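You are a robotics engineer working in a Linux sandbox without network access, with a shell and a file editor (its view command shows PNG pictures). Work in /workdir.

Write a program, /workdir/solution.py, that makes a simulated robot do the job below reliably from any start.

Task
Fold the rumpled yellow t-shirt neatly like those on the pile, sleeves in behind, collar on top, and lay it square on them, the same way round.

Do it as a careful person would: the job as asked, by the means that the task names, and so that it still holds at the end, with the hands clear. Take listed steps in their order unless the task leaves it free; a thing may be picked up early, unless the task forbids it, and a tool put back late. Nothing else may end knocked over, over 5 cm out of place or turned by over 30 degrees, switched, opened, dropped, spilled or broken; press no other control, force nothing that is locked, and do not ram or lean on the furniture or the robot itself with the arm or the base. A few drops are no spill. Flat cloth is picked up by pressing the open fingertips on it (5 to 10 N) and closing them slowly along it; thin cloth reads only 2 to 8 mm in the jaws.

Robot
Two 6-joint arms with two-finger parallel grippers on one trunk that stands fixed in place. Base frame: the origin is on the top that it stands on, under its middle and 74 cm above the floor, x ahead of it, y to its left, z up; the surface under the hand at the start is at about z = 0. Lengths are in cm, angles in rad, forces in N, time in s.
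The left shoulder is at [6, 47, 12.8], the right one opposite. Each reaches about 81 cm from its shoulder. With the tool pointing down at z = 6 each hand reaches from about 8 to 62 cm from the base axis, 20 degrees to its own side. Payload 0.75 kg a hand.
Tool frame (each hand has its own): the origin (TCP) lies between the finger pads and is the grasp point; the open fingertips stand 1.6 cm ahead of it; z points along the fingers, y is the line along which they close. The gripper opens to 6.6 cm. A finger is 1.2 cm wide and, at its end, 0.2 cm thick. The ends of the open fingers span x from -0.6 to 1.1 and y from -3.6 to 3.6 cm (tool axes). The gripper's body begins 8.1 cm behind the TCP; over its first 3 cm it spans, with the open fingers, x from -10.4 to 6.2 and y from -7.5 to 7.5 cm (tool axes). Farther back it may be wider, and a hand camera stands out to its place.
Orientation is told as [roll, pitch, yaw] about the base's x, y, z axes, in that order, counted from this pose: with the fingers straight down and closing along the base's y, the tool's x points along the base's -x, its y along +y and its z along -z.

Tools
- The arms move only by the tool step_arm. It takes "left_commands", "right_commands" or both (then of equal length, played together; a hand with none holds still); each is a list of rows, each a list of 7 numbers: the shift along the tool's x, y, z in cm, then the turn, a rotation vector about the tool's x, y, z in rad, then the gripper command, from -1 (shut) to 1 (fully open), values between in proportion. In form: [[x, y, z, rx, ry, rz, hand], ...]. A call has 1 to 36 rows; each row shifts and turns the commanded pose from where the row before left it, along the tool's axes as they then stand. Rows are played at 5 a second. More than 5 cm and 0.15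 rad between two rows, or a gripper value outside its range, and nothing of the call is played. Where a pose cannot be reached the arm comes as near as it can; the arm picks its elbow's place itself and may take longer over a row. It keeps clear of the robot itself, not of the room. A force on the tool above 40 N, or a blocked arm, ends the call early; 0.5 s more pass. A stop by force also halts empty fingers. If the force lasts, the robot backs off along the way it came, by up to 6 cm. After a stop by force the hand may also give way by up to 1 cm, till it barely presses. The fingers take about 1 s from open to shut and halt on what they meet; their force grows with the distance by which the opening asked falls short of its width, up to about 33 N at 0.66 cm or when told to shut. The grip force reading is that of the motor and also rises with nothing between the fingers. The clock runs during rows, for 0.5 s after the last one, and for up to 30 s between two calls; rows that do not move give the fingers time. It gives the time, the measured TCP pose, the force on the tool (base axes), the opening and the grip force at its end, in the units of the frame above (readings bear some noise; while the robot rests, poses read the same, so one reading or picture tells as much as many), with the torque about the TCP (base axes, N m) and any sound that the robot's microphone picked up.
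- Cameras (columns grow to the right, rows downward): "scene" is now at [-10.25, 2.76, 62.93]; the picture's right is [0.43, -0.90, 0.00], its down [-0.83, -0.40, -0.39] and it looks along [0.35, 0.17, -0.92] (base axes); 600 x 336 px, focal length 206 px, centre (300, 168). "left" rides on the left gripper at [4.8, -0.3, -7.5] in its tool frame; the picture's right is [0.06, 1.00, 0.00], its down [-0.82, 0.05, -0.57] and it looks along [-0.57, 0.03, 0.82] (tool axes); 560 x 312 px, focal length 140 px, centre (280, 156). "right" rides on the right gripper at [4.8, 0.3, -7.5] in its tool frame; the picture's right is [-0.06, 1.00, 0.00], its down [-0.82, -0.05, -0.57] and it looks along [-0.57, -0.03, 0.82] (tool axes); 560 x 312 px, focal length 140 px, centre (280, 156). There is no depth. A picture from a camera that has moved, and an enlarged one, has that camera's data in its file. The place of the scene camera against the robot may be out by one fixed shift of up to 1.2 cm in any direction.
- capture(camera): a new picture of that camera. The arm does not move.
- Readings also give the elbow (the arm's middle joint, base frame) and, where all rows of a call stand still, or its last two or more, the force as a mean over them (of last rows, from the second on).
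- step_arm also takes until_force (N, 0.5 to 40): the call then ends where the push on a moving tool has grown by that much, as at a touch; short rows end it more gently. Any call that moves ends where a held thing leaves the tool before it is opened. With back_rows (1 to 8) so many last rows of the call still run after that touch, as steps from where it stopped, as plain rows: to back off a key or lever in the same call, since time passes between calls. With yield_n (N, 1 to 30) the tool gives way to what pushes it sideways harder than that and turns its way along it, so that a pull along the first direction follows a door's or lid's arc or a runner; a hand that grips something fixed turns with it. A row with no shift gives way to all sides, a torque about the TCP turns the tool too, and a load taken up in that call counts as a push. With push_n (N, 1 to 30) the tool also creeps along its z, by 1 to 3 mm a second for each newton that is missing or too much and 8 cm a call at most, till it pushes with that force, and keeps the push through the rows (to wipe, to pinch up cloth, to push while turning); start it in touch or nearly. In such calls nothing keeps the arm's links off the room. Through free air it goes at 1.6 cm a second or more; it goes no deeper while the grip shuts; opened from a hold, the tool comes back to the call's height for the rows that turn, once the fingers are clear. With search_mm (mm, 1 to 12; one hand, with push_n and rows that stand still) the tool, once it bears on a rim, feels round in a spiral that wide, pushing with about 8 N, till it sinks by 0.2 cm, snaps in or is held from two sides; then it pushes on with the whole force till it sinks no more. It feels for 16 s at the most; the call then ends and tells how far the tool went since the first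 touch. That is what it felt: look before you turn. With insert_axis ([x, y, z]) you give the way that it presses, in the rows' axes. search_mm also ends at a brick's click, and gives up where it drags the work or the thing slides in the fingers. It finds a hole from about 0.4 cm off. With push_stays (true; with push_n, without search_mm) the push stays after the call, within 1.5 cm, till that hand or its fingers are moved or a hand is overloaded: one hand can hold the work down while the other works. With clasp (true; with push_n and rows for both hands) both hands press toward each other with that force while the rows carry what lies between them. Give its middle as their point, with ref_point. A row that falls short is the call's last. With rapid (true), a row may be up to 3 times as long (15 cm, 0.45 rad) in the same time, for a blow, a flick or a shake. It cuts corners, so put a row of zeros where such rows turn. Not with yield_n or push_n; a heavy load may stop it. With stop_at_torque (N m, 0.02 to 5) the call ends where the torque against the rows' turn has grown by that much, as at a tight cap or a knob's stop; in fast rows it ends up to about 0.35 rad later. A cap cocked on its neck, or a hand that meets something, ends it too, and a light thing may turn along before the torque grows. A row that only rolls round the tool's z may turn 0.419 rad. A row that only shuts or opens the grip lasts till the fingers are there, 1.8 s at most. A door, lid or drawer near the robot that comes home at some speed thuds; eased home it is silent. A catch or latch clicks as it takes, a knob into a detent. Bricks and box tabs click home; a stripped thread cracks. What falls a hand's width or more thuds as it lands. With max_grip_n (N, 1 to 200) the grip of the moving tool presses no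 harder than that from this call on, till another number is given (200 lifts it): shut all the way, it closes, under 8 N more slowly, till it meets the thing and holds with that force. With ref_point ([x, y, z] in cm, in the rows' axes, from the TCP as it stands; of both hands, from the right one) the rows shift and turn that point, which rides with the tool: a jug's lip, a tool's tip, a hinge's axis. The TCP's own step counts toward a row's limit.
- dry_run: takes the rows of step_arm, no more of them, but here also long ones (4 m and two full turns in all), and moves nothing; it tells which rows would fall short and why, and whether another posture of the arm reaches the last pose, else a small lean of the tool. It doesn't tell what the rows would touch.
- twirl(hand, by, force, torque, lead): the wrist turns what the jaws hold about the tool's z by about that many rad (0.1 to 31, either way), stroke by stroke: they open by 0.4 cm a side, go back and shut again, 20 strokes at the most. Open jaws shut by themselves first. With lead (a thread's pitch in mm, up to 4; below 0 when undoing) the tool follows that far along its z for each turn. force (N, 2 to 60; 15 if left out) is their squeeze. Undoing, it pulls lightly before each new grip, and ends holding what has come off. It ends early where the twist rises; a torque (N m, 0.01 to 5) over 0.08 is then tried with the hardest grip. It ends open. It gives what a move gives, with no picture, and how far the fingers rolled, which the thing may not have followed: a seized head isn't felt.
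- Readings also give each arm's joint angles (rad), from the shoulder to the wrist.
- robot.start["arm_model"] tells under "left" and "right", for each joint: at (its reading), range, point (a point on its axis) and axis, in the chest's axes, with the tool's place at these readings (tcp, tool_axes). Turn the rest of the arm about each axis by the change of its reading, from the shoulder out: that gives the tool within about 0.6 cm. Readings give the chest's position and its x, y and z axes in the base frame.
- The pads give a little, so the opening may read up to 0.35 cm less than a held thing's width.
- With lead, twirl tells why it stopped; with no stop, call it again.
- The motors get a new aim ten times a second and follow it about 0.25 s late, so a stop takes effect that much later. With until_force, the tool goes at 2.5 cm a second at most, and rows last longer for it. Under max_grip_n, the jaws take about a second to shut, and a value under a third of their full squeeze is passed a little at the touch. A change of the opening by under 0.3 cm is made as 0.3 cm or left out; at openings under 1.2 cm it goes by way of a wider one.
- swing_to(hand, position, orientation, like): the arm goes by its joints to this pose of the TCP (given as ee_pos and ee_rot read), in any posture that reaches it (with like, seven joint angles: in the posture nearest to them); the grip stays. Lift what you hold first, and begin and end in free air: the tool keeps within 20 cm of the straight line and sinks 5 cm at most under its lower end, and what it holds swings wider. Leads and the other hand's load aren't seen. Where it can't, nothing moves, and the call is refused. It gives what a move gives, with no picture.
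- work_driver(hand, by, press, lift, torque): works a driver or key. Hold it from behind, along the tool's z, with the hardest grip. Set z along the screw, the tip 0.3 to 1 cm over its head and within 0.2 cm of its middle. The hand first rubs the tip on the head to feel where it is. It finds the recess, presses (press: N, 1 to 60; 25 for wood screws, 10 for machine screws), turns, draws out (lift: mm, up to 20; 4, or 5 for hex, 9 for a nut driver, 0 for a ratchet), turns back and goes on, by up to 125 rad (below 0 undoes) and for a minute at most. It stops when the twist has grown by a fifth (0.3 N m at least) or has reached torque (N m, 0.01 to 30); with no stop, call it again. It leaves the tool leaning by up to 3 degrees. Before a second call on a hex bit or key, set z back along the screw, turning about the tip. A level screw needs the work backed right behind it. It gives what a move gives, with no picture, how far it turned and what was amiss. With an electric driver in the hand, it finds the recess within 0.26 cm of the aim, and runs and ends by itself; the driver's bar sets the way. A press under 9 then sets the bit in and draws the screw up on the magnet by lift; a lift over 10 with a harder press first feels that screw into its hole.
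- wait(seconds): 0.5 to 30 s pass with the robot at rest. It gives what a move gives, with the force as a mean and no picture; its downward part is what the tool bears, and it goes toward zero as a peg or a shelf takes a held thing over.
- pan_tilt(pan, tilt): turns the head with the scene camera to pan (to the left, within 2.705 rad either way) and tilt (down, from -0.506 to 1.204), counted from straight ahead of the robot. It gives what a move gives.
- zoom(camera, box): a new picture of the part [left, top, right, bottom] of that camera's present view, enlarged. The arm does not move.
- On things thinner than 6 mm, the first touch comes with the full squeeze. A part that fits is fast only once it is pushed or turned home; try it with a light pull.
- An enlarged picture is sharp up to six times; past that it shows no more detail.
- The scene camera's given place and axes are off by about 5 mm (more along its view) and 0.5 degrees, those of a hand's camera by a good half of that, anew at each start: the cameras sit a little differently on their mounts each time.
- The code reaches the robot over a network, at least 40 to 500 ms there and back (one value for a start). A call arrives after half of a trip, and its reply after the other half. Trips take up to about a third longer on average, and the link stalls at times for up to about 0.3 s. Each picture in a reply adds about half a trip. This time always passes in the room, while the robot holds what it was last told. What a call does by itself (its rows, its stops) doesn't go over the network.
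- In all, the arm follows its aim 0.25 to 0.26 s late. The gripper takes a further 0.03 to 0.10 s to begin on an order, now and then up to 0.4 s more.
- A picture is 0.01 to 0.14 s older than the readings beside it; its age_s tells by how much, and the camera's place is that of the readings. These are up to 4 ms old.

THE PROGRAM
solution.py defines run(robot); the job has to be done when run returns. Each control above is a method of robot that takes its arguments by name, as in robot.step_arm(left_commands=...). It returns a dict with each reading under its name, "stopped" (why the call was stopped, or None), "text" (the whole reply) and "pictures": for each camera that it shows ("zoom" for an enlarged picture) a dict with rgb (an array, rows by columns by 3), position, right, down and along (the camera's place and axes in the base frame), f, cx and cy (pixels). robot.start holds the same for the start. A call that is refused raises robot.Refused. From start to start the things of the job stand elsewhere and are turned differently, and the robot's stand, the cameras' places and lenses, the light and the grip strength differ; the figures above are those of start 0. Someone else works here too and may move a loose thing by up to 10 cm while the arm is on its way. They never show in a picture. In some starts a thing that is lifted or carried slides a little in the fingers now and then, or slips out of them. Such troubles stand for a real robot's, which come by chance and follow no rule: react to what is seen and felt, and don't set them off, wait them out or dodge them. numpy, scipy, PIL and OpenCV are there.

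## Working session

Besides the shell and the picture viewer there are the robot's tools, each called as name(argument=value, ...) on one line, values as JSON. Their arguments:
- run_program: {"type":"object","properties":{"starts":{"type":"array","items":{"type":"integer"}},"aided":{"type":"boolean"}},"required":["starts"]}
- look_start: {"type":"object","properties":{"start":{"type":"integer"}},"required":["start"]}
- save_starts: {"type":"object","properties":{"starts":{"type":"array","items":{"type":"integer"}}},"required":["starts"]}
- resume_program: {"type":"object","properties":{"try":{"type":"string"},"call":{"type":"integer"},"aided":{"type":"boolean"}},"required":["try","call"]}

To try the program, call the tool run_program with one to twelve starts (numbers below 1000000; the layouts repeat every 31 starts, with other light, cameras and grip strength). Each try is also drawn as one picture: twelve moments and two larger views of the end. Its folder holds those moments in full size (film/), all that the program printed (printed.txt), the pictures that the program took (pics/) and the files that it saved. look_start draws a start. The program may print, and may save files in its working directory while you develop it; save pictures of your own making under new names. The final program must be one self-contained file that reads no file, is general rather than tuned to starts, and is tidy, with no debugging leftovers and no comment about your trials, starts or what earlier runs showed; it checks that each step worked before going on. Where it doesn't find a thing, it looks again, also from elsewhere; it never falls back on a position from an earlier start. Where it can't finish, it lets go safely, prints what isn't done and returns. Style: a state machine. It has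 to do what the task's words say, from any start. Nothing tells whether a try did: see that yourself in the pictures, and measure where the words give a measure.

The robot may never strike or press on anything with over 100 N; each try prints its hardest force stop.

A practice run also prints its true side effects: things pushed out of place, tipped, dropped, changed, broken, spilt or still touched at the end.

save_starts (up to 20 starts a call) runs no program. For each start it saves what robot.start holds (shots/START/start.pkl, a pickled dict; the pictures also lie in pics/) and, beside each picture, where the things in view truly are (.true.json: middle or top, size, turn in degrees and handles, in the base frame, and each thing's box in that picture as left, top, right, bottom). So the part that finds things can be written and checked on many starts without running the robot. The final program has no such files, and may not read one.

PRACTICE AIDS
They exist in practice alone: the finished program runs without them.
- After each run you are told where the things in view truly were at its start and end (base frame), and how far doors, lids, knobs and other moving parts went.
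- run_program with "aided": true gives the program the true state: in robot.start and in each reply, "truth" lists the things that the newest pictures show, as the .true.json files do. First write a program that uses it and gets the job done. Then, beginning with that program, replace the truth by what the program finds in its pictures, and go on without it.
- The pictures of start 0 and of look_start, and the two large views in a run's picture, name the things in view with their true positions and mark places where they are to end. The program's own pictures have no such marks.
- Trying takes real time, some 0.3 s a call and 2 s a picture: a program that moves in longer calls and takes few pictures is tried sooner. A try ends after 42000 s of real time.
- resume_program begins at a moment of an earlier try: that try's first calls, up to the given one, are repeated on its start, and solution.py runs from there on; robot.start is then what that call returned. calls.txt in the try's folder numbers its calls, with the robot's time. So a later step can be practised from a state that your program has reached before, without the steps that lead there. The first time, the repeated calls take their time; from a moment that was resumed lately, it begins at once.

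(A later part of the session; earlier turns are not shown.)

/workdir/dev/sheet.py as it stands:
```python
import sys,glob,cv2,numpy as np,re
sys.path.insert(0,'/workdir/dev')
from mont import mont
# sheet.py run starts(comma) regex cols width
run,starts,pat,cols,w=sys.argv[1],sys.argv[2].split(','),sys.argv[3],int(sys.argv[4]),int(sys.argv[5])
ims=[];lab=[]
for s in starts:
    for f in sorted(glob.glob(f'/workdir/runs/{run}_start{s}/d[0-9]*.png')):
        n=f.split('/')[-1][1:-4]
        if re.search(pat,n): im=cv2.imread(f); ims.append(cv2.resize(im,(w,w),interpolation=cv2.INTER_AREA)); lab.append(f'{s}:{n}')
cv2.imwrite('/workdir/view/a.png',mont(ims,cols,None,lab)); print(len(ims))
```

```bash
cd /workdir; for s in 344 351 359; do echo "=== $s"; grep -v "truth\|find_pile\|side -\?1:" runs/035_start$s/log.txt | cut -c1-210 | head -90; done
```

```text
=== 344
None
   0 s  calibrate
[0] 0s/0 CALIBRATE
   cal [-0.4802, -0.1034, 1.3292, 0.0019, 0.0003, -0.0033]
   pile [13.1 23.3] 179 strips {'1l': (108.6, [17.0, -7.0], 90), '1r': (5.6, [18.0, -15.0], -120), '-1l': (109.1, [15.0, -19.0], 172), '-1r': (8.8, [19.0, -15.0], -105)}
[12] 10s/28 look area 359 print 0 collar 0.29 none hems [40.8]
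  10 s  shake_out
[12] 10s/28 SHAKE_OUT
   plan [63.5, 42.8] 0.7 ['right', ([27.0, -25.0], -60)] {'r': [(9, 15), (39, 84), (39, 12)]} 0.1s
     press r r=36 tilt=15 z3.2 F2>z0.3 F10>z0.1 F10 e[ 0.1 -0.4] W0.20>z1.9 F-4 e[-0.1 -1.1] W0.20 10s
     carry [18] 25s/409 r [ 9.3  5.  52.4] lag[-0.5  0.3 -1.1] w0.20 q[ 1.7 -0.   1.2 -0.8  0.7  1.2]
     carry [21] 30s/503 r [ 37.4 -42.7   6.4] lag[0.1 0.2 0.4] w0.20 q[ 0.  -0.1  2.2  0.2  0.9 -0.8]
   far end [39.0] [23] 30s/507
   plan [49.6, 41.7] 0.5 ['right', ([27.0, -25.0], -60)] {'r': [(114, 20), (84, 84), (44, 12)]} 0.2s
     press r r=39 tilt=20 z3.2 F3>z0.5 F13>z0.5 F11 e[0.3 0. ] W0.82>z2.4 F-5 e[-0.5 -1. ] W0.34 9s
     carry [31] 47s/748 r [ 9.7  5.  52.3] lag[-0.1  0.3 -1.2] w0.31 q[ 1.2  0.   1.1  0.9  0.9 -0.4]
     carry [34] 53s/854 r [ 37.3 -42.7   6.5] lag[0.1 0.2 0.5] w0.31 q[ 0.  -0.1  2.2  0.2  1.  -0.9]
   far end [35.4] [36] 53s/859
   plan [105.6, 41.1] 1.8 [([31.0, -10.0], 135), Diagonal(held=(24.5, -10.2), way=-1)] {'r': [(44, 12), (15, 12), (75, 24)], 'l': [(-54, 30), (-82, 84), (-82, 12)]} 0.4s
     press l r=64 tilt=30 z2.5 F3>z0.1 F8>z0.1 F12 e[ 0.7 -0. ] W0.48>z0.2 F-4 e[0.  1.1] W0.31 10s
     carry [43] 67s/1180 r [ 28.9 -33.7  32. ] lag[-0.  -0.2 -0.5] w0.31 q[ 0.4 -0.3  1.5  0.2  1.8  0.2] | l [53.6 -9.  31.5] lag[-0.4 -0.5 -1. ] w0.31 q[ 0.9  0.6  0.9  0.   0.2 -0.6]
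     carry [45] 71s/1276 r [ 4.3 -8.2  1.5] lag[ 0.8 -0.1  0. ] w0.27 q[ 1.6  0.1  2.2 -0.1  0.4  0.4] | l [28.8 16.7  1.7] lag[ 0.2 -0.2  0.2] w0.27 q[ 0.9  0.4  1.8  0.1  1.2 -0.6]
[49] 77s/1316 look area 695 print 55 collar 0.22 up hems [6.3, 16.9]
  77 s  lay_by_shoulders
[49] 77s/1316 LAY_BY_SHOULDERS
   plan [64.7, 63.9] 3.7 [([22.0, -9.0], -75)] {'r': [(59, 15), (22, 72), (22, 12)], 'l': [(-63, 10), (-99, 36), (-99, 60)]} 0.8s
     press r r=39 tilt=15 z3.3 F3>z0.1 F7>z0.0 F9 e[-0.2  0.4] W0.31>z1.9 F-6 e[-0.9 -0.7] W0.31 9s
     press l r=46 tilt=10 z3.1 F2>z0.2 F9>z0.2 F11 e[-0.4 -0.2] W0.51>z1.6 F-4 e[-0.9  0.8] W0.44 9s
     carry [56] 92s/1519 r [ 3.7 16.3 41.2] lag[ 0.9  0.1 -1.3] w0.31 q[ 1.6  0.3  1.  -0.1  0.6  1.3] | l [26.2 22.  42.4] lag[-0.4 -0.6 -0.1] w0.41 q[ 0.7 -0.3  1.3  0.3  1.6 -0.9]
     costs [0. 0. 0. 0. 0. 0. 1. 6.]
     carry [59] 98s/1637 r [ 15.3 -28.    1.4] lag[0.6 0.2 0.2] w0.31 q[ 1.3 -0.3  2.7 -0.3  0.7  1.1] | l [ 38.1 -20.8   1. ] lag[ 0.2 -0.1 -0.4] w0.41 q[ 1.1  1.   0.9  0.5  0.2 -1.1]
[65] 106s/1761 look area 1231 print 61 collar 0.11 up hems [3.5, 13.4]
 106 s  fold_sides
[65] 106s/1761 FOLD_SIDES
   plan [177.7, 10.4] 0.8 [-1, ([19.0, -15.0], -105), 'left'] {'r': [(109, 5), (68, 12), (68, 0), (75, 0)], 'l': [(-71, 15), (-112, 48), (-112, 12), (-105, 12)]} 0.5s
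     press r r=38 tilt=5 z3.4 F3>z0.4 F15>z0.3 F8 e[-0.2 -0.2] W0.31>z2.3 F-4 e[-1.  -0.7] W0.31 12s
     press l r=40 tilt=15 z3.0 F3>z0.6 F18>z0.6 F14 e[0.4 0.4] W0.68>z2.1 F-6 e[-0.4  1. ] W0.31 12s
     carry [72] 122s/1988 r [ 26.  -35.3  35.5] lag[ 0.1  0.2 -0.1] w0.31 q[ 0.4 -0.4  1.5  0.2  2.  -0.7] | l [37.1 -0.4 31.5] lag[-0.3 -0.2 -0.3] w0.31 q[ 0.9  0.2  1.2  0.3  1.  -1.1]
     carry [74] 126s/2042 r [  2.5 -29.1  18.9] lag[ 0.3  0.  -0. ] w0.31 q[ 1.8 -0.6  2.2 -0.   1.6  0.6] | l [14.2  6.2 14.1] lag[ 0.5  0.1 -1.1] w0.31 q[ 1.4  0.1  1.7  0.   1.2 -0.6]
     carry [75] 127s/2061 r [ -3.9 -27.5  15.3] lag[ 0.4 -0.1 -0.3] w0.31 q[ 2.  -0.4  2.2 -0.   1.4  0.9] | l [ 7.6  7.6 11.7] lag[ 0.6 -0.1 -1.2] w0.31 q[ 1.5  0.1  1.8  0.1  1.1 -0.5]
     laid [76] 127s/2063 r err[ 0.2 -0.1 -0.3] w0.31 | l err[ 0.1 -0.2 -0.1] w0.31
     carry [78] 130s/2126 r [ 17.7 -32.9   4.9] lag[0.3 0.3 0.2] w0.31 q[ 0.9 -0.4  2.6 -0.   1.  -0.4] | l [25.2  3.7  3. ] lag[-0.1  0.5 -0.7] w0.31 q[ 1.1  0.4  1.6  0.2  1.  -0.8]
     carry [79] 132s/2152 r [ 21.9 -34.6   1. ] lag[0.3 0.1 0.2] w0.31 q[ 0.7 -0.2  2.6 -0.   0.8 -0.6] | l [28.9  2.1  1. ] lag[-0.1  0.5 -0.7] w0.31 q[ 1.   0.6  1.5  0.2  1.  -0.9]
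     laid [79] 132s/2152 r err[ 0.  -0.2 -0. ] w0.31 | l err[ 0.  -0.1  0. ] w0.31
        not neat enough: slant of the hem, 1.4 times the tolerance
[84] 138s/2220 look area 729 print 65 | len 42.5 top 1.4 hem(r 0.11 s -0.15) side-1(9.0..7.3 r 0.89 b 2.1) side1(9.3..7.6 r 0.12 b 0.1) print [ -0.1 -13.7] wr 22
 138 s  fold_sides
[84] 138s/2220 FOLD_SIDES
   plan [188.7, 11.0] 0.4 [1, ([18.0, -15.0], -120), 'left'] {'r': [(77, 0), (65, 12), (65, 12), (60, 12)], 'l': [(-103, 5), (-115, 12), (-115, 36), (-120, 12)]} 0.5s
     press r r=17 tilt=0 z3.0 F3>z0.2 F7>z0.2 F13 e[ 0.2 -0.2] W0.34>z2.6 F-6 e[ 0.1 -1. ] W0.31 10s
     press l r=42 tilt=5 z2.9 F3>z0.2 F11>z0.2 F8 e[ 0.3 -0.1] W0.24>z1.5 F-5 e[-0.3  1.1] W0.24 10s
     carry [91] 152s/2381 r [ -1.5 -24.7  33.5] lag[ 0.2  0.1 -0.7] w0.31 q[ 1.7 -0.4  1.5  0.2  1.9  0.7] | l [16.   8.9 30.2] lag[ 0.1 -0.2 -1.1] w0.24 q[ 1.3  0.   1.2  0.   1.7 -0.7]
     carry [93] 155s/2431 r [ 19.6 -36.8  17.7] lag[0.  0.2 0.3] w0.31 q[ 0.5 -0.5  2.2  0.1  1.6 -0.7] | l [36.6 -3.  13.8] lag[-0.5  0.2 -0.7] w0.24 q[ 1.   0.5  1.1  0.1  1.1 -1. ]
     carry [94] 157s/2453 r [ 25.1 -40.3  14.1] lag[0.  0.3 0.2] w0.31 q[ 0.3 -0.4  2.2  0.1  1.5 -0.9] | l [42.8 -6.4 11.2] lag[-0.5  0.1 -0.8] w0.24 q[ 0.9  0.7  1.   0.2  0.9 -1.2]
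     laid [95] 157s/2455 r err[-0.   0.1 -0.1] w0.31 | l err[-0.  -0.  -0.1] w0.24
     carry [97] 160s/2503 r [  7.9 -29.9   4.4] lag[0.6 0.1 0.1] w0.31 q[ 1.4 -0.3  2.5  0.1  1.1  0.2] | l [28.   3.   2.2] lag[ 0.7  0.3 -1.4] w0.24 q[ 1.1  0.5  1.5  0.2  1.  -1.1]
     carry [98] 161s/2531 r [  3.6 -28.    0.9] lag[ 0.7 -0.1  0. ] w0.31 q[ 1.6 -0.1  2.5  0.1  0.9  0.4] | l [24.2  4.3  1.1] lag[ 0.7  0.2 -1.3] w0.24 q[ 1.1  0.4  1.7  0.2  0.9 -1.1]
     laid [98] 161s/2531 r err[ 0.1 -0.2 -0.1] w0.31 | l err[ 0.  -0.2  0.1] w0.24
        not neat enough: right crease, 2.2 times the tolerance
[103] 169s/2699 look area 687 print 67 | len 42.6 top 1.4 hem(r 0.16 s -0.07) side-1(7.5..6.0 r 0.12 b 0.1) side1(9.6..8.1 r 1.24 b 3.7) print [ -0.6 -14.3] wr 0
 169 s  fold_sides
[103] 169s/2699 FOLD_SIDES
   plan [257.6, 25.9] 0.7 [-1, ([19.0, -15.0], -105), 'left'] {'r': [(58, 10), (70, 0), (70, 0), (75, 0)], 'l': [(-122, 20), (-110, 48), (-110, 12), (-105, 12)]} 0.6s
     press r r=14 tilt=10 z3.1 F3>z0.6 F32>z0.5 F18 e[-0.2  0.2] W0.41>z3.1 F-6 e[-0.7 -0.6] W0.41 10s
     press l r=58 tilt=20 z2.9 F3>z0.5 F13>z0.4 F8 e[-0.2  0. ] W0.37>z1.0 F-4 e[-0.6  0.9] W0.34 10s
     carry [110] 183s/2986 r [ 26.4 -35.6  32.3] lag[-0.2  0.1 -0. ] w0.41 q[ 0.5 -0.3  1.5 -0.   1.9 -0.7] | l [37.8 -0.2 28. ] lag[-0.3 -0.6 -1.7] w0.31 q[ 0.8  0.3  1.1  0.6  1.2 -1.2]
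     carry [112] 187s/3049 r [  3.4 -29.2  15.6] lag[0.4 0.2 0. ] w0.41 q[ 1.7 -0.6  2.3 -0.   1.4  0.5] | l [14.9  6.8 11.9] lag[ 0.5  0.1 -1.1] w0.31 q[ 1.3  0.1  1.7  0.1  1.1 -0.6]
     carry [113] 188s/3079 r [ -3.1 -27.9  11.9] lag[ 0.7 -0.1 -0.4] w0.41 q[ 2.  -0.4  2.3 -0.   1.3  0.8] | l [8.2 8.5 9.8] lag[ 0.6  0.2 -1. ] w0.31 q[ 1.5  0.1  1.9  0.1  1.  -0.5]
     laid [114] 188s/3081 r err[ 0.2 -0.3 -0.4] w0.41 | l err[0.1 0.1 0.1] w0.31
     carry [116] 191s/3152 r [ 15.2 -32.5   4.1] lag[0.2 0.1 0.3] w0.41 q[ 1.  -0.4  2.6 -0.   1.  -0.2] | l [23.8  4.6  2.6] lag[-0.1  0.4 -0.6] w0.31 q[ 1.1  0.4  1.7  0.2  0.9 -0.8]
     carry [117] 193s/3180 r [ 18.7 -33.5   1. ] lag[0.3 0.1 0.3] w0.41 q[ 0.8 -0.3  2.6 -0.   0.8 -0.5] | l [26.9  3.4  1.2] lag[-0.2  0.4 -0.4] w0.31 q[ 1.1  0.5  1.6  0.2  1.  -0.9]
     laid [117] 193s/3180 r err[0. 0. 0.] w0.41 | l err[-0.  -0.   0.2] w0.31
        not neat enough: width at the hem, 1.7 times the tolerance
[122] 199s/3243 look area 573 print 57 | len 42.5 top 1.4 hem(r 0.09 s -0.07) side-1(6.5..4.4 r 0.35 b 0.8) side1(10.0..7.9 r 0.34 b 0.6) print [ -1.1 -14.4] wr 0
 199 s  shake_out
[122] 199s/3243 SHAKE_OUT
   plan [51.1, 51.1] 0.6 ['right', ([27.0, -25.0], -60)] {'r': [(145, 20), (105, 84), (45, 12)]} 0.3s
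   TEXT 125 right hand out of reach, approached as far as the arm can: row 2 (row 2: the arm would meet the robot's body; short by 0.7 cm and 0.0 rad)
   TEXT 126 right hand out of reach, approached as far as the arm can: row 1 (row 1: the arm would meet the robot's body; short by 1.2 cm and 0.017 rad)
   TEXT 127 right hand out of reach, approached as far as the arm can: row 1 (row 1: the arm would meet the robot's body; short by 1.3 cm and 0.017 rad)
   TEXT 128 right hand out of reach, approached as far as the arm can: row 1 (row 1: the arm would meet the robot's body; short by 1.4 cm and 0.017 rad)
   TEXT 129 right hand out of reach, approached as far as the arm can: row 1 (row 1: the arm would meet the robot's body; short by 1.5 cm and 0.017 rad)
   TEXT 130 right hand out of reach, approached as far as the arm can: row 1 (row 1: the arm would meet the robot's body; short by 1.6 cm and 0.017 rad)
   TEXT 131 right hand out of reach, approached as far as the arm can: row 1 (row 1: the arm would meet the robot's body; short by 1.6 cm and 0.017 rad)
   TEXT 132 right hand out of reach, approached as far as the arm can: row 1 (row 1: the arm would meet the robot's body; short by 1.6 cm and 0.017 rad)
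   TEXT 133 right hand out of reach, approached as far as the arm can: row 1 (row 1: the arm would meet the robot's body; short by 1.5 cm and 0.017 rad)
   TEXT 134 right hand out of reach, approached as far as the arm can: row 1 (row 1: the arm would meet the robot's body; short by 1.4 cm and 0.017 rad)
   TEXT 135 right hand out of reach, approached as far as the arm can: row 1 (row 1: the arm would meet the robot's body; short by 1.5 cm and 0.017 rad)
   TEXT 136 right hand out of reach, approached as far as the arm can: row 1 (row 1: the arm would meet the robot's body; short by 1.4 cm and 0.017 rad)
   TEXT 141 right hand out of reach, approached as far as the arm can: row 2 (row 2: the arm would meet the robot's body; short by 0.6 cm and 0.0 rad)
=== 351
None
   0 s  calibrate
[0] 0s/0 CALIBRATE
   cal [-0.6675, 0.0775, -0.1566, -0.0008, 0.0012, -0.0061]
   pile [19.9 16.8] -153 strips {'1l': (137.5, [15.0, -18.0], 172), '1r': (46.3, [18.0, -17.0], -128), '-1l': (105.6, [15.0, -17.0], 172), '-1r': (42.9, [21.0, -19.0], -112)}
[12] 11s/28 look area 351 print 0 collar 0.28 none hems [43.5]
  11 s  shake_out
[12] 11s/28 SHAKE_OUT
   plan [120.8, 97.2] 0.6 ['right', ([25.0, -27.0], -60)] {'r': [(14, 5), (44, 72), (44, 12)]} 0.2s
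     press r r=30 tilt=5 z3.0 F3>z0.5 F15>z0.5 F9 e[ 0.  -0.1] W0.70>z2.4 F-5 e[-0.  -1.1] W0.65 11s
     carry [18] 27s/454 r [ 7.6  3.  52.7] lag[-0.1  0.3 -0.8] w0.61 q[ 1.5 -0.   1.   0.1  1.   0.7]
     carry [21] 33s/586 r [ 35.2 -44.8   6.5] lag[-0.   0.1  0.5] w0.51 q[-0.  -0.2  2.3  0.2  0.9 -0.9]
   far end [39.8] [23] 33s/597
   plan [96.6, 157.0] 0.7 [([19.0, -10.0], -15), Diagonal(held=(-24.5, -10.2), way=1)] {'r': [(44, 12), (30, 0), (30, 0)], 'l': [(-67, 30), (-90, 12), (-90, 12)]} 0.5s
     press l r=65 tilt=30 z2.2 F3>z1.4 F3>z0.2 F6>z0.3 F11 e[ 0.3 -0.4] W0.59>z0.6 F-2 e[0.  0.8] W0.30 12s
     carry [32] 50s/1040 r [ -0.9 -25.6  31.9] lag[ 0.  -0.  -0.6] w0.51 q[ 1.9 -0.4  1.6 -0.   2.   1.3] | l [ 9.5 12.4 31.8] lag[ 0.1 -0.4 -0.7] w0.30 q[ 1.5 -0.1  1.3 -0.1  1.7 -0.1]
     carry [34] 55s/1141 r [ 33.5 -34.9   1.6] lag[-0.3 -0.   0.1] w0.53 q[ 0.4  0.1  2.2 -0.   0.9 -0.1] | l [43.9  3.6  1. ] lag[-0.2  0.1 -0.5] w0.30 q[ 0.8  0.8  1.1  0.1  1.1 -0.8]
[38] 61s/1247 look area 959 print 0 collar 0.42 none hems [3.4, 5.4]
  61 s  lay_by_hem
[38] 61s/1247 LAY_BY_HEM
   plan [78.5, 204.9] 9.8 [([17.0, -18.0], -172)] {'l': [(-64, 10), (-63, 84), (-63, 12)], 'r': [(76, 10), (87, 24), (68, 0)]} 0.3s
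     press l r=52 tilt=10 z2.6 F3>z0.2 F9>z0.2 F10 e[0.3 0. ] W0.25>z0.8 F-3 e[0.1 1.1] W0.25 10s
     press r r=20 tilt=10 z3.0 F3>z0.5 F24>z0.5 F13 e[ 0.1 -0. ] W0.44>z2.8 F-6 e[-0.2 -0.8] W0.42 10s
     carry [44] 77s/1422 l [-9.9 -8.6 41.1] lag[ 0.1 -0.4 -1.4] w0.23 q[1.5 0.3 1.  1.3 1.2 0.3] | r [ -7.  -34.8  42.2] lag[-0.6 -0.1 -0.3] w0.40 q[ 3.  -0.5  1.4 -0.6  2.1  1.1]
     costs [7. 4. 0. 0. 0. 0. 0. 0.]
     carry [47] 83s/1528 l [35.5 -2.   1. ] lag[-0.2  0.2 -0.2] w0.23 q[ 1.   0.7  1.1  0.   1.1 -0.1] | r [ 38.6 -28.6   1.2] lag[-0.6  0.1  0. ] w0.42 q[ 0.5  0.3  1.9 -0.   1.  -0.7]
[51] 89s/1612 look area 1228 print 61 collar 0.08 up hems [1.0, 10.4]
  89 s  lay_by_shoulders
[51] 89s/1612 LAY_BY_SHOULDERS
   plan [123.9, 224.8] 5.3 [([26.0, -18.0], -135)] {'l': [(-163, 50), (-110, 60), (-110, 48)], 'r': [(-35, 10), (8, 72), (8, 0)]} 0.3s
   TEXT 53 right hand out of reach, approached as far as the arm can: row 11 (row 11: the arm would meet the robot's body; short by 2.0 cm and 0.0 rad)
   TEXT 54 right hand out of reach, approached as far as the arm can: row 1 (row 1: the arm would meet the robot's body; short by 3.5 cm and 0.017 rad)
   TEXT 55 right hand out of reach, approached as far as the arm can: row 1 (row 1: the arm would meet the robot's body; short by 4.9 cm and 0.017 rad)
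   TEXT 56 right hand out of reach, approached as far as the arm can: row 1 (row 1: the arm would meet the robot's body; short by 4.9 cm and 0.017 rad)
     press l r=58 tilt=50 z2.3 F2 10s
     press r r=14 tilt=10 z4.9 F2 10s
   SETBACK [56] 99s/1724 l [  2.6 -10.4   0.7] w3.17 q[ 1.3  0.9  1.1  0.9  1.2 -1.9] | r [  7.3 -32.9   4.8] w3.15 q[ 1.7 -0.5  2.6 -0.2  1.1  2.4]
        setback: a hand fell short of its pose
  99 s  recover
[57] 99s/1727 RECOVER
[66] 111s/1870 look area 1232 print 60 collar 0.08 up hems [0.8, 9.1]
 111 s  lay_by_shoulders
[66] 111s/1870 LAY_BY_SHOULDERS
   plan [126.0, 223.4] 5.4 [([26.0, -18.0], -135)] {'l': [(-103, 10), (-71, 48), (-71, 36)], 'r': [(-35, 10), (7, 72), (7, 0)]} 0.4s
   TEXT 68 right hand out of reach, approached as far as the arm can: row 9 (row 9: the arm would meet the robot's body; short by 2.2 cm and 0.0 rad)
   TEXT 69 right hand out of reach, approached as far as the arm can: row 1 (row 1: the arm would meet the robot's body; short by 3.2 cm and 0.0 rad)
   TEXT 70 right hand out of reach, approached as far as the arm can: row 1 (row 1: the arm would meet the robot's body; short by 4.5 cm and 0.0 rad)
   TEXT 71 right hand out of reach, approached as far as the arm can: row 1 (row 1: the arm would meet the robot's body; short by 4.9 cm and 0.0 rad)
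     press l r=58 tilt=10 z2.2 F2>z1.0 F1 10s
     press r r=14 tilt=10 z5.3 F3>z5.3 F4 10s
   SETBACK [71] 121s/1966 l [ 1.8 -9.8  1.1] w3.17 q[ 1.6  0.8  0.9  0.   1.3 -0.2] | r [  6.8 -32.9   5.3] w3.15 q[ 1.7 -0.5  2.6 -0.1  1.2  2.4]
        setback: a hand fell short of its pose
 121 s  recover
[72] 121s/1968 RECOVER
[81] 134s/2111 look area 1233 print 60 collar 0.08 up hems [0.7, 10.6]
 134 s  shake_out
[81] 134s/2111 SHAKE_OUT
   plan [120.8, 97.2] 0.3 ['right', ([25.0, -27.0], -60)] {'r': [(55, 10), (55, 72), (45, 12)]} 0.2s
     press r r=53 tilt=10 z2.5 F3>z0.6 F12>z0.5 F10 e[-0.5  0.3] W0.34>z0.9 F-5 e[-1.  -0.7] W0.34 9s
     carry [87] 147s/2298 r [ 7.9  3.3 52.1] lag[ 0.1  0.6 -1.4] w0.34 q[ 1.5 -0.   1.   0.1  1.   0.5]
     carry [90] 153s/2402 r [ 35.  -44.7   5.9] lag[-0.3  0.2 -0.1] w0.34 q[-0.1 -0.1  2.2  0.2  1.  -1. ]
   far end [45.6] [92] 153s/2410
   plan [96.6, 157.0] 0.8 [([19.0, -10.0], -15), Diagonal(held=(-24.5, -10.2), way=1)] {'r': [(45, 12), (31, 0), (31, 0)], 'l': [(-58, 20), (-92, 12), (-92, 12)]} 0.5s
     press l r=60 tilt=20 z2.2 F3>z1.2 F2>z0.3 F7>z0.2 F11 e[ 0.3 -0.1] W0.74>z0.6 F-3 e[0.1 0.8] W0.67 11s
     carry [101] 171s/2722 r [ -1.4 -28.3  32.1] lag[ 0.3  0.1 -0.4] w0.34 q[ 1.9 -0.4  1.6  0.   2.   1.4] | l [10.3 15.  31.9] lag[ 0.2 -0.7 -0.6] w0.63 q[ 1.4 -0.2  1.4  0.   1.7 -0.2]
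     carry [103] 175s/2799 r [ 32.6 -37.4   1.2] lag[-0.5  0.3 -0.3] w0.34 q[ 0.3  0.   2.3  0.   0.9 -0.2] | l [44.4  6.2  1.2] lag[-0.5 -0.1 -0.3] w0.65 q[ 0.8  0.7  1.1  0.1  1.1 -0.9]
[107] 181s/2877 look area 665 print 0 collar 0.37 none hems [16.1, 18.1]
 181 s  shake_out
[107] 181s/2877 SHAKE_OUT
   plan [120.8, 97.2] 0.4 ['right', ([25.0, -27.0], -60)] {'r': [(-11, 5), (19, 72), (29, 12)]} 0.1s
     press r r=29 tilt=5 z2.9 F4>z0.2 F5>z0.1 F12>z0.1 F10 e[-0.3  0.2] W0.30>z2.0 F-5 e[-1.  -0.1] W0.29 8s
     carry [115] 195s/3066 r [ 8.1  3.2 52.1] lag[ 0.4  0.5 -1.4] w0.29 q[ 1.5 -0.   1.   0.1  0.9  1.2]
     carry [118] 201s/3152 r [ 35.1 -44.9   5.8] lag[-0.2  0.1 -0.2] w0.29 q[-0.  -0.1  2.3  0.2  0.9 -0.7]
   far end [51.7] [120] 201s/3161
   plan [96.6, 157.0] 0.5 [([19.0, -10.0], -15), Diagonal(held=(-24.5, -10.2), way=1)] {'r': [(29, 12), (31, 12), (31, 12)], 'l': [(-47, 5), (-85, 0), (-85, 0)]} 0.5s
     press l r=52 tilt=5 z2.5 F2>z1.1 F1>z0.3 F4>z0.2 F11>z0.2 F11 e[ 0.  -0.1] W0.32>z1.0 F-3 e[-0.1  0.8] W0.30 12s
     carry [130] 218s/3492 r [ -1.9 -31.   32.1] lag[ 0.4 -0.  -0.4] w0.29 q[ 1.8 -0.5  1.7  0.2  2.   1.3] | l [11. 18. 32.] lag[ 0.1 -0.2 -0.5] w0.30 q[ 1.4 -0.1  1.4 -0.   1.9 -0. ]
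     carry [132] 222s/3577 r [ 31.8 -40.1   1.2] lag[-0.6  0.2 -0.3] w0.29 q[ 0.3  0.1  2.2 -0.   1.1 -0.2] | l [45.5  9.   1.3] lag[-0.1  0.1 -0.2] w0.30 q[ 0.8  0.8  1.  -0.   1.4 -0.7]
[136] 229s/3673 look area 848 print 0 collar 0.07 down hems [12.6, 20.9]
 229 s  lay_by_shoulders
[136] 229s/3673 LAY_BY_SHOULDERS
   plan [88.1, 112.1] 2.6 [([26.0, -18.0], -135)] {'l': [(-117, 10), (-121, 48), (-121, 48)], 'r': [(24, 15), (-19, 72), (-19, 0)]} 0.5s
   TEXT 142 stopped in row 4 (right hand): the held thing left the tool; the commanded pose is now the measured one
     press l r=57 tilt=10 z2.6 F4>z0.8 F-0>z0.5 F2>z0.1 F10>z0.1 F8 e[ 0.4 -0.2] W0.51>z1.0 F-1 e[0.1 0.7] W0.23>z1.0 F-1 e[0.1 0.7] W0.23>z1.0 F-1 e[0.1 0.7] W0.23>z1.1 F-0 e[0.1 0.6] W0.23>z1.1 F-0 e[0.1 0.6]
     press r r=59 tilt=15 z2.2 F2>z1.5 F3>z0.6 F13>z0.6 F11>z0.5 F10 e[-0.4  0.4] W0.15>z1.1 F-0 e[-0.7 -0.4] W0.04>z5.4 F-4>z3.7 F3>z0.6 F13>z0.5 F12 e[ 0.3 -0. ] W0.63>z1.9 F-4 e[-0.4 -1.2] W0.42 22s
     carry [151] 257s/4057 l [37.2 11.2 42.3] lag[-0.1  0.4 -0.2] w0.23 q[ 0.7  0.   1.1  0.4  1.3 -1.4] | r [53.9 -6.1 42.5] lag[-0.9  0.5  0. ] w0.36 q[0.6 0.3 0.9 0.4 0.7 0.8]
     carry [154] 263s/4144 l [  6.  -22.    1.8] lag[ 1.1 -0.2  0.6] w0.23 q[ 1.5  0.9  1.1  0.7  0.5 -1.1] | r [ 22.4 -38.7   1.3] lag[0.2 0.5 0.1] w0.34 q[ 0.4 -0.3  2.6  0.   0.8  0.8]
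[159] 270s/4186 look area 1089 print 55 collar 0.39 up hems [18.0, 23.9]
 270 s  lay_by_shoulders
[159] 270s/4186 LAY_BY_SHOULDERS
=== 359
None
   0 s  calibrate
[0] 0s/0 CALIBRATE
   cal [-0.2613, 0.5072, -0.0628, -0.0043, -0.0042, -0.0005]
   pile [ 3.4 23.2] 160 strips {'1l': (58.4, [22.0, 1.0], 75), '1r': (12.6, [16.0, -15.0], -112), '-1l': (66.0, [23.0, 1.0], 75), '-1r': (12.1, [17.0, -15.0], -105)}
[12] 13s/30 look area 354 print 0 collar 0.30 none hems [44.4]
  13 s  shake_out
[12] 13s/31 SHAKE_OUT
   plan [85.0, 59.6] 0.8 ['right', ([22.0, -29.0], -68)] {'r': [(150, 35), (110, 72), (50, 12)]} 0.2s
     press r r=38 tilt=35 z2.9 F3>z0.7 F14>z0.7 F9 e[0.1 0.2] W0.60>z2.3 F-5 e[-0.1 -0.8] W0.60 15s
     carry [19] 32s/489 r [ 9.   2.7 52.3] lag[-0.1  0.4 -1.2] w0.53 q[ 1.5 -0.   1.   0.1  0.9 -0.5]
     carry [22] 39s/636 r [ 30.1 -48.3   6.5] lag[-0.1  0.2  0.5] w0.50 q[-0.2 -0.3  2.4  0.2  1.  -1.2]
   far end [34.4] [24] 39s/655
   plan [65.3, 59.3] 0.4 ['right', ([22.0, -29.0], -68)] {'r': [(105, 15), (85, 72), (45, 12)]} 0.2s
     press r r=22 tilt=15 z3.0 F2>z0.5 F18>z0.5 F7 e[0.1 0.1] W0.48>z2.8 F-5 e[-0.4 -0.9] W0.48 9s
     carry [32] 57s/932 r [ 9.1  2.7 52.4] lag[ 0.   0.4 -1.1] w0.46 q[ 1.5 -0.   1.   0.1  1.  -0. ]
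     carry [35] 64s/1095 r [ 30.1 -48.4   6.3] lag[-0.   0.1  0.3] w0.46 q[-0.2 -0.3  2.4  0.2  1.  -1.2]
   far end [45.4] [37] 64s/1112
   plan [114.7, 58.4] 0.9 [([27.0, -7.0], 142), Diagonal(held=(24.5, -10.2), way=-1)] {'r': [(45, 12), (12, 12), (42, 12)], 'l': [(-77, 15), (-81, 60), (-81, 12)]} 0.4s
     press l r=59 tilt=15 z2.5 F2>z-0.4 F9>z-0.4 F8 e[0.2 0.2] W0.31>z-0.2 F-4 e[0.1 1.2] W0.29 12s
     carry [45] 81s/1455 r [ 25.5 -34.7  32.3] lag[-0.  -0.1 -0.2] w0.46 q[ 0.5 -0.5  1.7  0.1  1.8  0.3] | l [52.2  0.5 31.8] lag[-0.9 -0.9 -0.7] w0.29 q[ 0.8  0.4  1.   0.2  0.7 -0.7]
     carry [47] 86s/1547 r [ -1.9 -13.1   1. ] lag[ 1.2 -0.4 -0.5] w0.43 q[ 1.9  0.1  2.1 -0.3  0.8  1.4] | l [25.  23.4  1.2] lag[ 0.4  0.1 -0.3] w0.29 q[ 0.9 -0.   2.4  0.1  0.6 -0.6]
[51] 92s/1673 look area 841 print 11 collar 0.07 up hems [15.3, 18.4]
  92 s  lay_by_shoulders
[51] 92s/1673 LAY_BY_SHOULDERS
   plan [105.7, 75.3] 2.7 [([20.0, -7.0], -75)] {'r': [(147, 5), (120, 84), (120, 12)], 'l': [(-125, 40), (-82, 36), (-82, 48)]} 0.3s
     press r r=34 tilt=5 z2.9 F2>z0.4 F15>z0.4 F13>z0.4 F13>z0.5 F9 e[0.3 0.1] W0.58>z2.3 F-5 e[ 0.3 -0.9] W0.31 16s
     press l r=63 tilt=40 z2.5 F3>z-0.6 F3>z-1.5 F4>z-1.6 F11>z-1.5 F11 e[-0.7 -0.1] W0.50>z-1.2 F-5 e[-0.8  0.7] W0.26 16s
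     carry [61] 116s/2073 r [ 0.6 18.6 41. ] lag[-0.1  0.4 -1.5] w0.31 q[ 1.5  0.4  1.   0.9  0.5 -1.1] | l [24.3 24.3 42.4] lag[-0.2 -0.3 -0.1] w0.26 q[ 0.7 -0.4  1.4  0.3  1.6 -0.6]
     carry [64] 122s/2190 r [ 13.  -26.1   1.6] lag[0.3 0.1 0.4] w0.31 q[ 1.1 -0.3  2.6  0.2  0.7 -1.1] | l [ 37.  -19.2   0.1] lag[ 0.5  0.6 -1.1] w0.26 q[ 1.1  1.   0.8  0.1  0.5 -0.4]
[70] 132s/2366 look area 1085 print 56 collar 0.30 up hems [1.3, 10.1]
 132 s  lay_by_hem
[70] 132s/2366 LAY_BY_HEM
   plan [50.5, 118.9] 11.8 [([22.0, -9.0], -120)] {'l': [(-21, 20), (-80, 96), (-80, 12)], 'r': [(89, 30), (40, 36), (40, 24)]} 0.5s
   TEXT 72 stopped in row 6 (left hand): the force on the tool passed its limit at 51 N (the readings are from after the stop) (hand on the other arm); the commanded pose is now the measured one
     press l r=43 tilt=20  7s
     press r r=67 tilt=30  7s
   SETBACK [72] 139s/2443 l [12.9 10.8 13.2] w3.98 q[1.3 0.2 1.6 0.2 1.6 1. ] | r [33.   6.4 12.6] w4.03 q[ 1.   0.6  1.   0.2  1.2 -0.5]
        setback: a move was stopped: stopped in row 6 (left hand): the force on the tool passed its limit at 51 N (the readings are from after the stop) (hand on the other arm); the commanded pose is now the me
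 139 s  recover
[73] 139s/2447 RECOVER
   SETBACK [76] 143s/2512 l [12.8 10.7 13.2] w3.67 q[1.3 0.2 1.6 0.2 1.6 1. ] | r [32.7  6.2 12.4] w4.03 q[ 1.   0.6  1.   0.2  1.2 -0.5]
        setback: it found no way there; nothing moved
 143 s  recover
[77] 143s/2518 RECOVER
[86] 156s/2715 look area 1086 print 56 collar 0.30 up hems [1.4, 9.7]
 156 s  lay_by_shoulders
[86] 156s/2715 LAY_BY_SHOULDERS
   plan [62.3, 91.3] 5.7 [([22.0, -11.0], -112)] {'l': [(-75, 50), (-109, 36), (-109, 48)], 'r': [(43, 5), (9, 84), (9, 12)]} 0.5s
     press l r=73 tilt=50 z2.0 F3>z0.2 F9>z0.0 F9 e[1.1 0.1] W0.17>z0.1 F-3 e[0.8 0.8] W0.17 13s
     press r r=37 tilt=5 z2.8 F3>z0.3 F11>z0.3 F10 e[-0.1 -0. ] W0.53>z1.9 F-5 e[-0.8 -0.6] W0.19 13s
     carry [94] 176s/3039 l [24.2 19.9 42.2] lag[ 0.6 -0.2 -0.3] w0.17 q[ 0.9 -0.3  1.3  0.1  1.6 -1. ] | r [39.4 14.  41. ] lag[-2.8  1.7 -1.5] w0.19 q[1.  0.5 0.8 0.6 0.5 0.4]
     carry [97] 183s/3129 l [  8.3 -21.6  -0.3] lag[ 2.3  0.9 -1.5] w0.17 q[ 1.4  0.9  1.1  0.7  0.5 -0.9] | r [ 24.  -29.9   1. ] lag[-0.5  0.2 -0.2] w0.19 q[ 0.8 -0.2  2.6 -0.1  0.6  0.7]
[103] 193s/3203 look area 1024 print 43 collar 0.30 up hems [21.3, 25.5]
 193 s  lay_by_shoulders
[103] 193s/3203 LAY_BY_SHOULDERS
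   plan [53.7, 116.8] 2.9 [([22.0, -11.0], -112)] {'l': [(-77, 35), (-84, 36), (-84, 48)], 'r': [(21, 5), (55, 84), (55, 12)]} 0.4s
     press l r=67 tilt=35 z2.2 F3>z0.2 F7>z0.1 F10 e[ 0.8 -0.3] W0.26>z0.1 F-2 e[0.6 0.8] W0.26 13s
     press r r=33 tilt=5 z2.7 F4>z0.2 F10>z0.3 F10 e[-0.3 -0. ] W0.41>z2.1 F-5 e[-0.9 -0.7] W0.22 13s
     carry [111] 212s/3451 l [21.6 20.6 42.2] lag[ 0.1 -0.3 -0.3] w0.26 q[ 0.8 -0.3  1.3  0.4  1.7 -0.5] | r [44.  12.3 40.9] lag[-0.2  0.8 -1.6] w0.19 q[ 1.1  0.5  0.7 -0.4  0.5  0.3]
     carry [114] 219s/3579 l [  4.5 -20.6  -0.5] lag[ 0.6  1.  -1.7] w0.26 q[ 1.5  0.9  1.2  0.7  0.5 -0.5] | r [ 26.5 -31.1   1.1] lag[-0.2 -0.1 -0.1] w0.19 q[ 0.6 -0.2  2.5  0.1  0.6 -0.4]
[120] 229s/3678 look area 1069 print 47 collar 0.33 up hems [11.5, 25.8]
 229 s  lay_by_shoulders
[120] 229s/3678 LAY_BY_SHOULDERS
   plan [64.5, 148.9] 3.1 [([22.0, -11.0], -112)] {'l': [(-91, 30), (-85, 36), (-85, 48)], 'r': [(7, 5), (54, 84), (54, 12)]} 0.4s
     press l r=66 tilt=30 z1.9 F4>z-0.1 F6>z-0.1 F9>z-0.3 F11 e[ 0.5 -0.2] W0.55>z-0.1 F-2 e[0.4 0.9] W0.53 14s
     press r r=26 tilt=5 z2.8 F3>z0.2 F8>z0.2 F13>z0.2 F9 e[-0.2  0.1] W0.55>z2.3 F-5 e[-0.8 -0.5] W0.29 14s
     carry [129] 250s/3917 l [21.6 20.6 42.2] lag[ 0.1 -0.3 -0.3] w0.53 q[ 0.8 -0.3  1.3  0.4  1.7 -0.6] | r [44.3 11.7 40.8] lag[ 0.1  0.2 -1.7] w0.29 q[ 1.   0.5  0.8 -0.4  0.4  0.3]
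     carry [132] 256s/4011 l [  4.3 -20.6  -0.5] lag[ 0.4  1.  -1.7] w0.53 q[ 1.5  0.9  1.2  0.7  0.5 -0.5] | r [ 26.4 -31.    1.1] lag[-0.2  0.  -0.1] w0.29 q[ 0.6 -0.2  2.5  0.1  0.6 -0.4]
[138] 266s/4096 look area 1098 print 43 collar 0.31 up hems [8.7, 11.3]
 266 s  shake_out
[138] 266s/4096 SHAKE_OUT
   plan [85.0, 59.6] 0.4 ['right', ([22.0, -29.0], -68)] {'r': [(104, 20), (84, 72), (44, 12)]} 0.2s
     press r r=55 tilt=20 z2.4 F3>z0.3 F8>z0.3 F10 e[0.2 0. ] W0.29>z0.6 F-4 e[ 0.  -1.1] W0.29 12s
     carry [145] 283s/4213 r [ 9.5  3.2 51.6] lag[ 0.4  0.9 -1.9] w0.29 q[ 1.5 -0.   1.   0.1  0.9 -0. ]
     carry [148] 290s/4303 r [ 30.1 -48.4   5.8] lag[-0.   0.1 -0.2] w0.29 q[-0.2 -0.2  2.4  0.2  1.  -1.1]
   far end [44.9] [150] 290s/4314
   plan [58.7, 91.8] 0.5 [([19.0, -9.0], -22), Diagonal(held=(-24.5, -10.2), way=1)] {'r': [(44, 12), (36, 0), (36, 0)], 'l': [(-82, 10), (-90, 12), (-90, 24)]} 0.5s
     press l r=58 tilt=10 z2.5 F2>z-0.4 F4>z-0.4 F10>z-0.5 F10 e[0.4 0. ] W0.48>z-0.2 F-5 e[0.1 1.3] W0.26 13s
     carry [159] 309s/4637 r [ -2.9 -24.5  32. ] lag[ 0.3 -0.1 -0.5] w0.29 q[ 1.9 -0.3  1.5  0.   1.9  1.3] | l [14.1 16.8 32.2] lag[ 0.1 -0.3 -0.3] w0.26 q[ 1.3 -0.2  1.4  0.   1.7 -0.3]
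     carry [161] 314s/4706 r [ 29.5 -38.2   1.3] lag[-0.6 -0.1 -0.2] w0.29 q[ 0.4 -0.1  2.4 -0.   0.8 -0.3] | l [47.1  3.7  1.3] lag[-0.1  0.4 -0.2] w0.26 q[ 0.7  0.8  1.1  0.3  1.1 -1. ]
[165] 319s/4778 look area 800 print 0 collar 0.11 down hems [11.1, 11.5]
 319 s  lay_by_shoulders
[165] 319s/4778 LAY_BY_SHOULDERS
   plan [52.4, 74.8] 3.2 [([22.0, -11.0], -112)] {'l': [(-124, 5), (-112, 36), (-112, 48)], 'r': [(8, 10), (0, 84), (0, 12)]} 0.5s
     press l r=55 tilt=5 z2.6 F3>z-0.4 F3>z-0.5 F12>z-0.5 F10 e[0.8 0.2] W0.19>z0.0 F-4 e[0.4 1.3] W0.19 12s
     press r r=57 tilt=10 z2.3 F3>z0.2 F11>z0.2 F12>z0.2 F9 e[-0.  -0.1] W0.58>z0.7 F-2 e[-0.5 -0.7] W0.50 12s
   TEXT 173 stopped in row 3 (right hand): the held thing left the tool; the commanded pose is now the measured one
   SETBACK [173] 338s/4943 l [22.2 18.5 41.7] w0.19 q[ 0.7 -0.1  1.1  0.6  1.9 -0.9] | r [43.1 11.6 40.6] w0.00 q[0.9 0.5 0.8 0.7 0.5 0.5]
        setback: a move was stopped: stopped in row 3 (right hand): the held thing left the tool; the commanded pose is now the measured one
```

```bash
cd /workdir; python dev/sheet.py 035 351,359,344 'look' 8 250 2>&1 | tail -3; sed -n 1,94p src/a_geometry.py | grep -n "HULL\|POST\|SHOULDER\|HAND\|WRIST" ; cat dev/t_sheet.py; python dev/fans.py 034 v | cut -c1-200
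```

```text
37
22:SHOULDER = {side: np.array([6.0, 47.0 * SIGN[side], 12.8]) for side in SIDES}
23:UPPER_ARM, FOREARM, HAND = 30.6, 30.0, 21.6
24:WRIST_REACH, WRIST_BEND, LEAST_DROOP, STOOP = 59.0, 2.08, 0.2, 1.2
28:GRIPPER_HULL = np.array(
32:POST_FOOT, POST_TOP = np.array([1.0, 0.0, 0.0]), np.array([-16.0, 0.0, 52.0])
34:POST_RADIUS, POST_GAP, POST_FOOT_RADIUS, ARM_FOOT_RADIUS = 2.5, 3.2, 5.0, 10.7
import sys; sys.path.insert(0,'/workdir/dev')
from t_floor import *
ims=[]
for s in map(int,sys.argv[1].split(',')):
    e,sv=setup(s); im,P,px=top(e.overview,4.2); c=TABLE_GRID.pick(sv.floor.firm,P); im=(im*.8).astype(np.uint8); im[c>6]=(im[c>6]*.6+(0,0,50)).astype(np.uint8)
    cv2.polylines(im,[px(e.pile.corners()[:4,:2])],True,(0,0,255),1); t=''
    for spot,col in((SHOULDER_SPOT,(255,255,0)),(CORNER_SPOT,(255,0,255))):
        h=min(SIDES,key=lambda h:sv.sheet(spot,h)[0]); c2,G=sv.sheet(spot,h); cv2.polylines(im,[px(G.world(OUTLINE))],True,col,1); t+=' %.0f %s %.0f'%(c2,G.world((0,-21)).round(),math.degrees(G.angle))
    k=min(sv.strips,key=lambda k:sv.strips[k][0]); cst,F=sv.strips[k]; cv2.polylines(im,[px(F.world([(-9,0),(9,0),(8,-43),(-8,-43)]))],True,(0,255,0),1)
    cv2.putText(im,f'{s} strip {cst:.0f}'+t,(5,15),0,.45,(255,255,255),1); ims.append(im); print(s,cst,t)
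while len(ims)%3: ims.append(ims[0]*0)
cv2.imwrite('/workdir/view/a.png',np.vstack([np.hstack(ims[i:i+3]) for i in range(0,len(ims),3)]))
034 314     1r W 15.9 15.4 near 7.5 far 8.4 print -0.0 bulge 1.0 0.3 slope 0.16 len 41.5 top 2.4 grip 0.40 0.43
034 314 re  1r W 16.0 15.0 near 7.5 far 8.5 print 0.9 bulge 0.3 0.5 slope 0.12 len 41.6 top 2.8 grip 0.65 0.43
034 316     1r W 18.9 16.5 near 6.8 far 12.1 print 0.2 bulge 0.3 0.2 slope -0.05 len 41.4 top 2.9 grip 0.42 0.38
034 316    -1r W 16.9 14.6 near 9.6 far 7.3 print 0.2 bulge 1.0 0.4 slope -0.24 len 40.5 top 2.4 grip 0.45 0.42
034 319    -1r W 16.1 14.9 near 8.5 far 7.6 print -0.2 bulge 1.2 0.4 slope -0.01 len 42.8 top 1.4 grip 0.33 0.30
034 319 re -1r W 16.7 15.0 near 7.4 far 9.3 print -0.7 bulge 1.0 0.4 slope -0.05 len 43.0 top 1.2 grip 0.49 0.30
034 322    -1r W 16.5 15.5 near 8.3 far 8.2 print 0.0 bulge 1.9 0.4 slope 0.04 len 42.5 top 1.0 grip 0.29 0.38
034 322 re  1r W 18.0 17.0 near 7.1 far 10.9 print 0.0 bulge 0.4 0.2 slope -0.06 len 42.5 top 1.1 grip 0.58 0.32
034 326    -1r W 16.6 12.4 near 8.4 far 8.2 print -0.6 bulge 1.5 0.3 slope 0.07 len 42.5 top 1.4 grip 0.39 0.36
034 327    -1r W 17.1 13.8 near 8.4 far 8.7 print -1.5 bulge 3.8 0.5 slope -0.12 len 43.1 top 2.1 grip 0.25 0.31
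034 327 re  1r W 17.0 11.8 near 7.6 far 9.4 print 1.5 bulge 0.4 1.1 slope 0.05 len 43.4 top 2.0 grip 0.62 0.42
034 328     1l W 16.9 14.9 near 8.8 far 8.1 print -1.6 bulge 2.0 0.8 slope 0.00 len 41.3 top 1.1 grip 0.39 0.47
034 330     1r W 17.1 12.7 near 7.9 far 9.2 print -1.6 bulge 0.6 1.0 slope -0.06 len 42.6 top 1.5 grip 0.32 0.32
034 332     1r W 17.2 14.4 near 7.5 far 9.7 print -0.5 bulge 0.1 0.2 slope -0.13 len 41.8 top 3.4 grip 0.40 0.45
034 332 re -1r W 18.7 17.7 near 7.5 far 11.2 print -0.3 bulge 0.8 0.2 slope 0.10 len 43.0 top 2.5 grip 0.35 0.60
034 332 re -1r W 16.6 16.3 near 7.8 far 8.8 print 1.3 bulge 0.3 0.2 slope 0.17 len 43.3 top 2.3 grip 0.35 0.70
034 337    -1r W 19.4 16.6 near 9.9 far 9.5 print -0.0 bulge 0.3 0.2 slope 0.06 len 42.4 top 1.4 grip 0.38 0.38
034 first 11 
  med [16.9  14.9   8.4   8.4  -0.2   1.    0.4  -0.01 42.4   1.5   0.39  0.38] 
  sd  [1.03 1.29 0.87 1.26 0.69 1.01 0.25 0.11 0.75 0.75 0.06 0.05]
034 refold 6 
  med [16.85 15.65  7.5   9.35  0.45  0.4   0.3   0.08 43.    2.15  0.53  0.42] 
  sd  [0.91 1.91 0.21 1.02 0.83 0.27 0.32 0.09 0.61 0.64 0.12 0.14]
```

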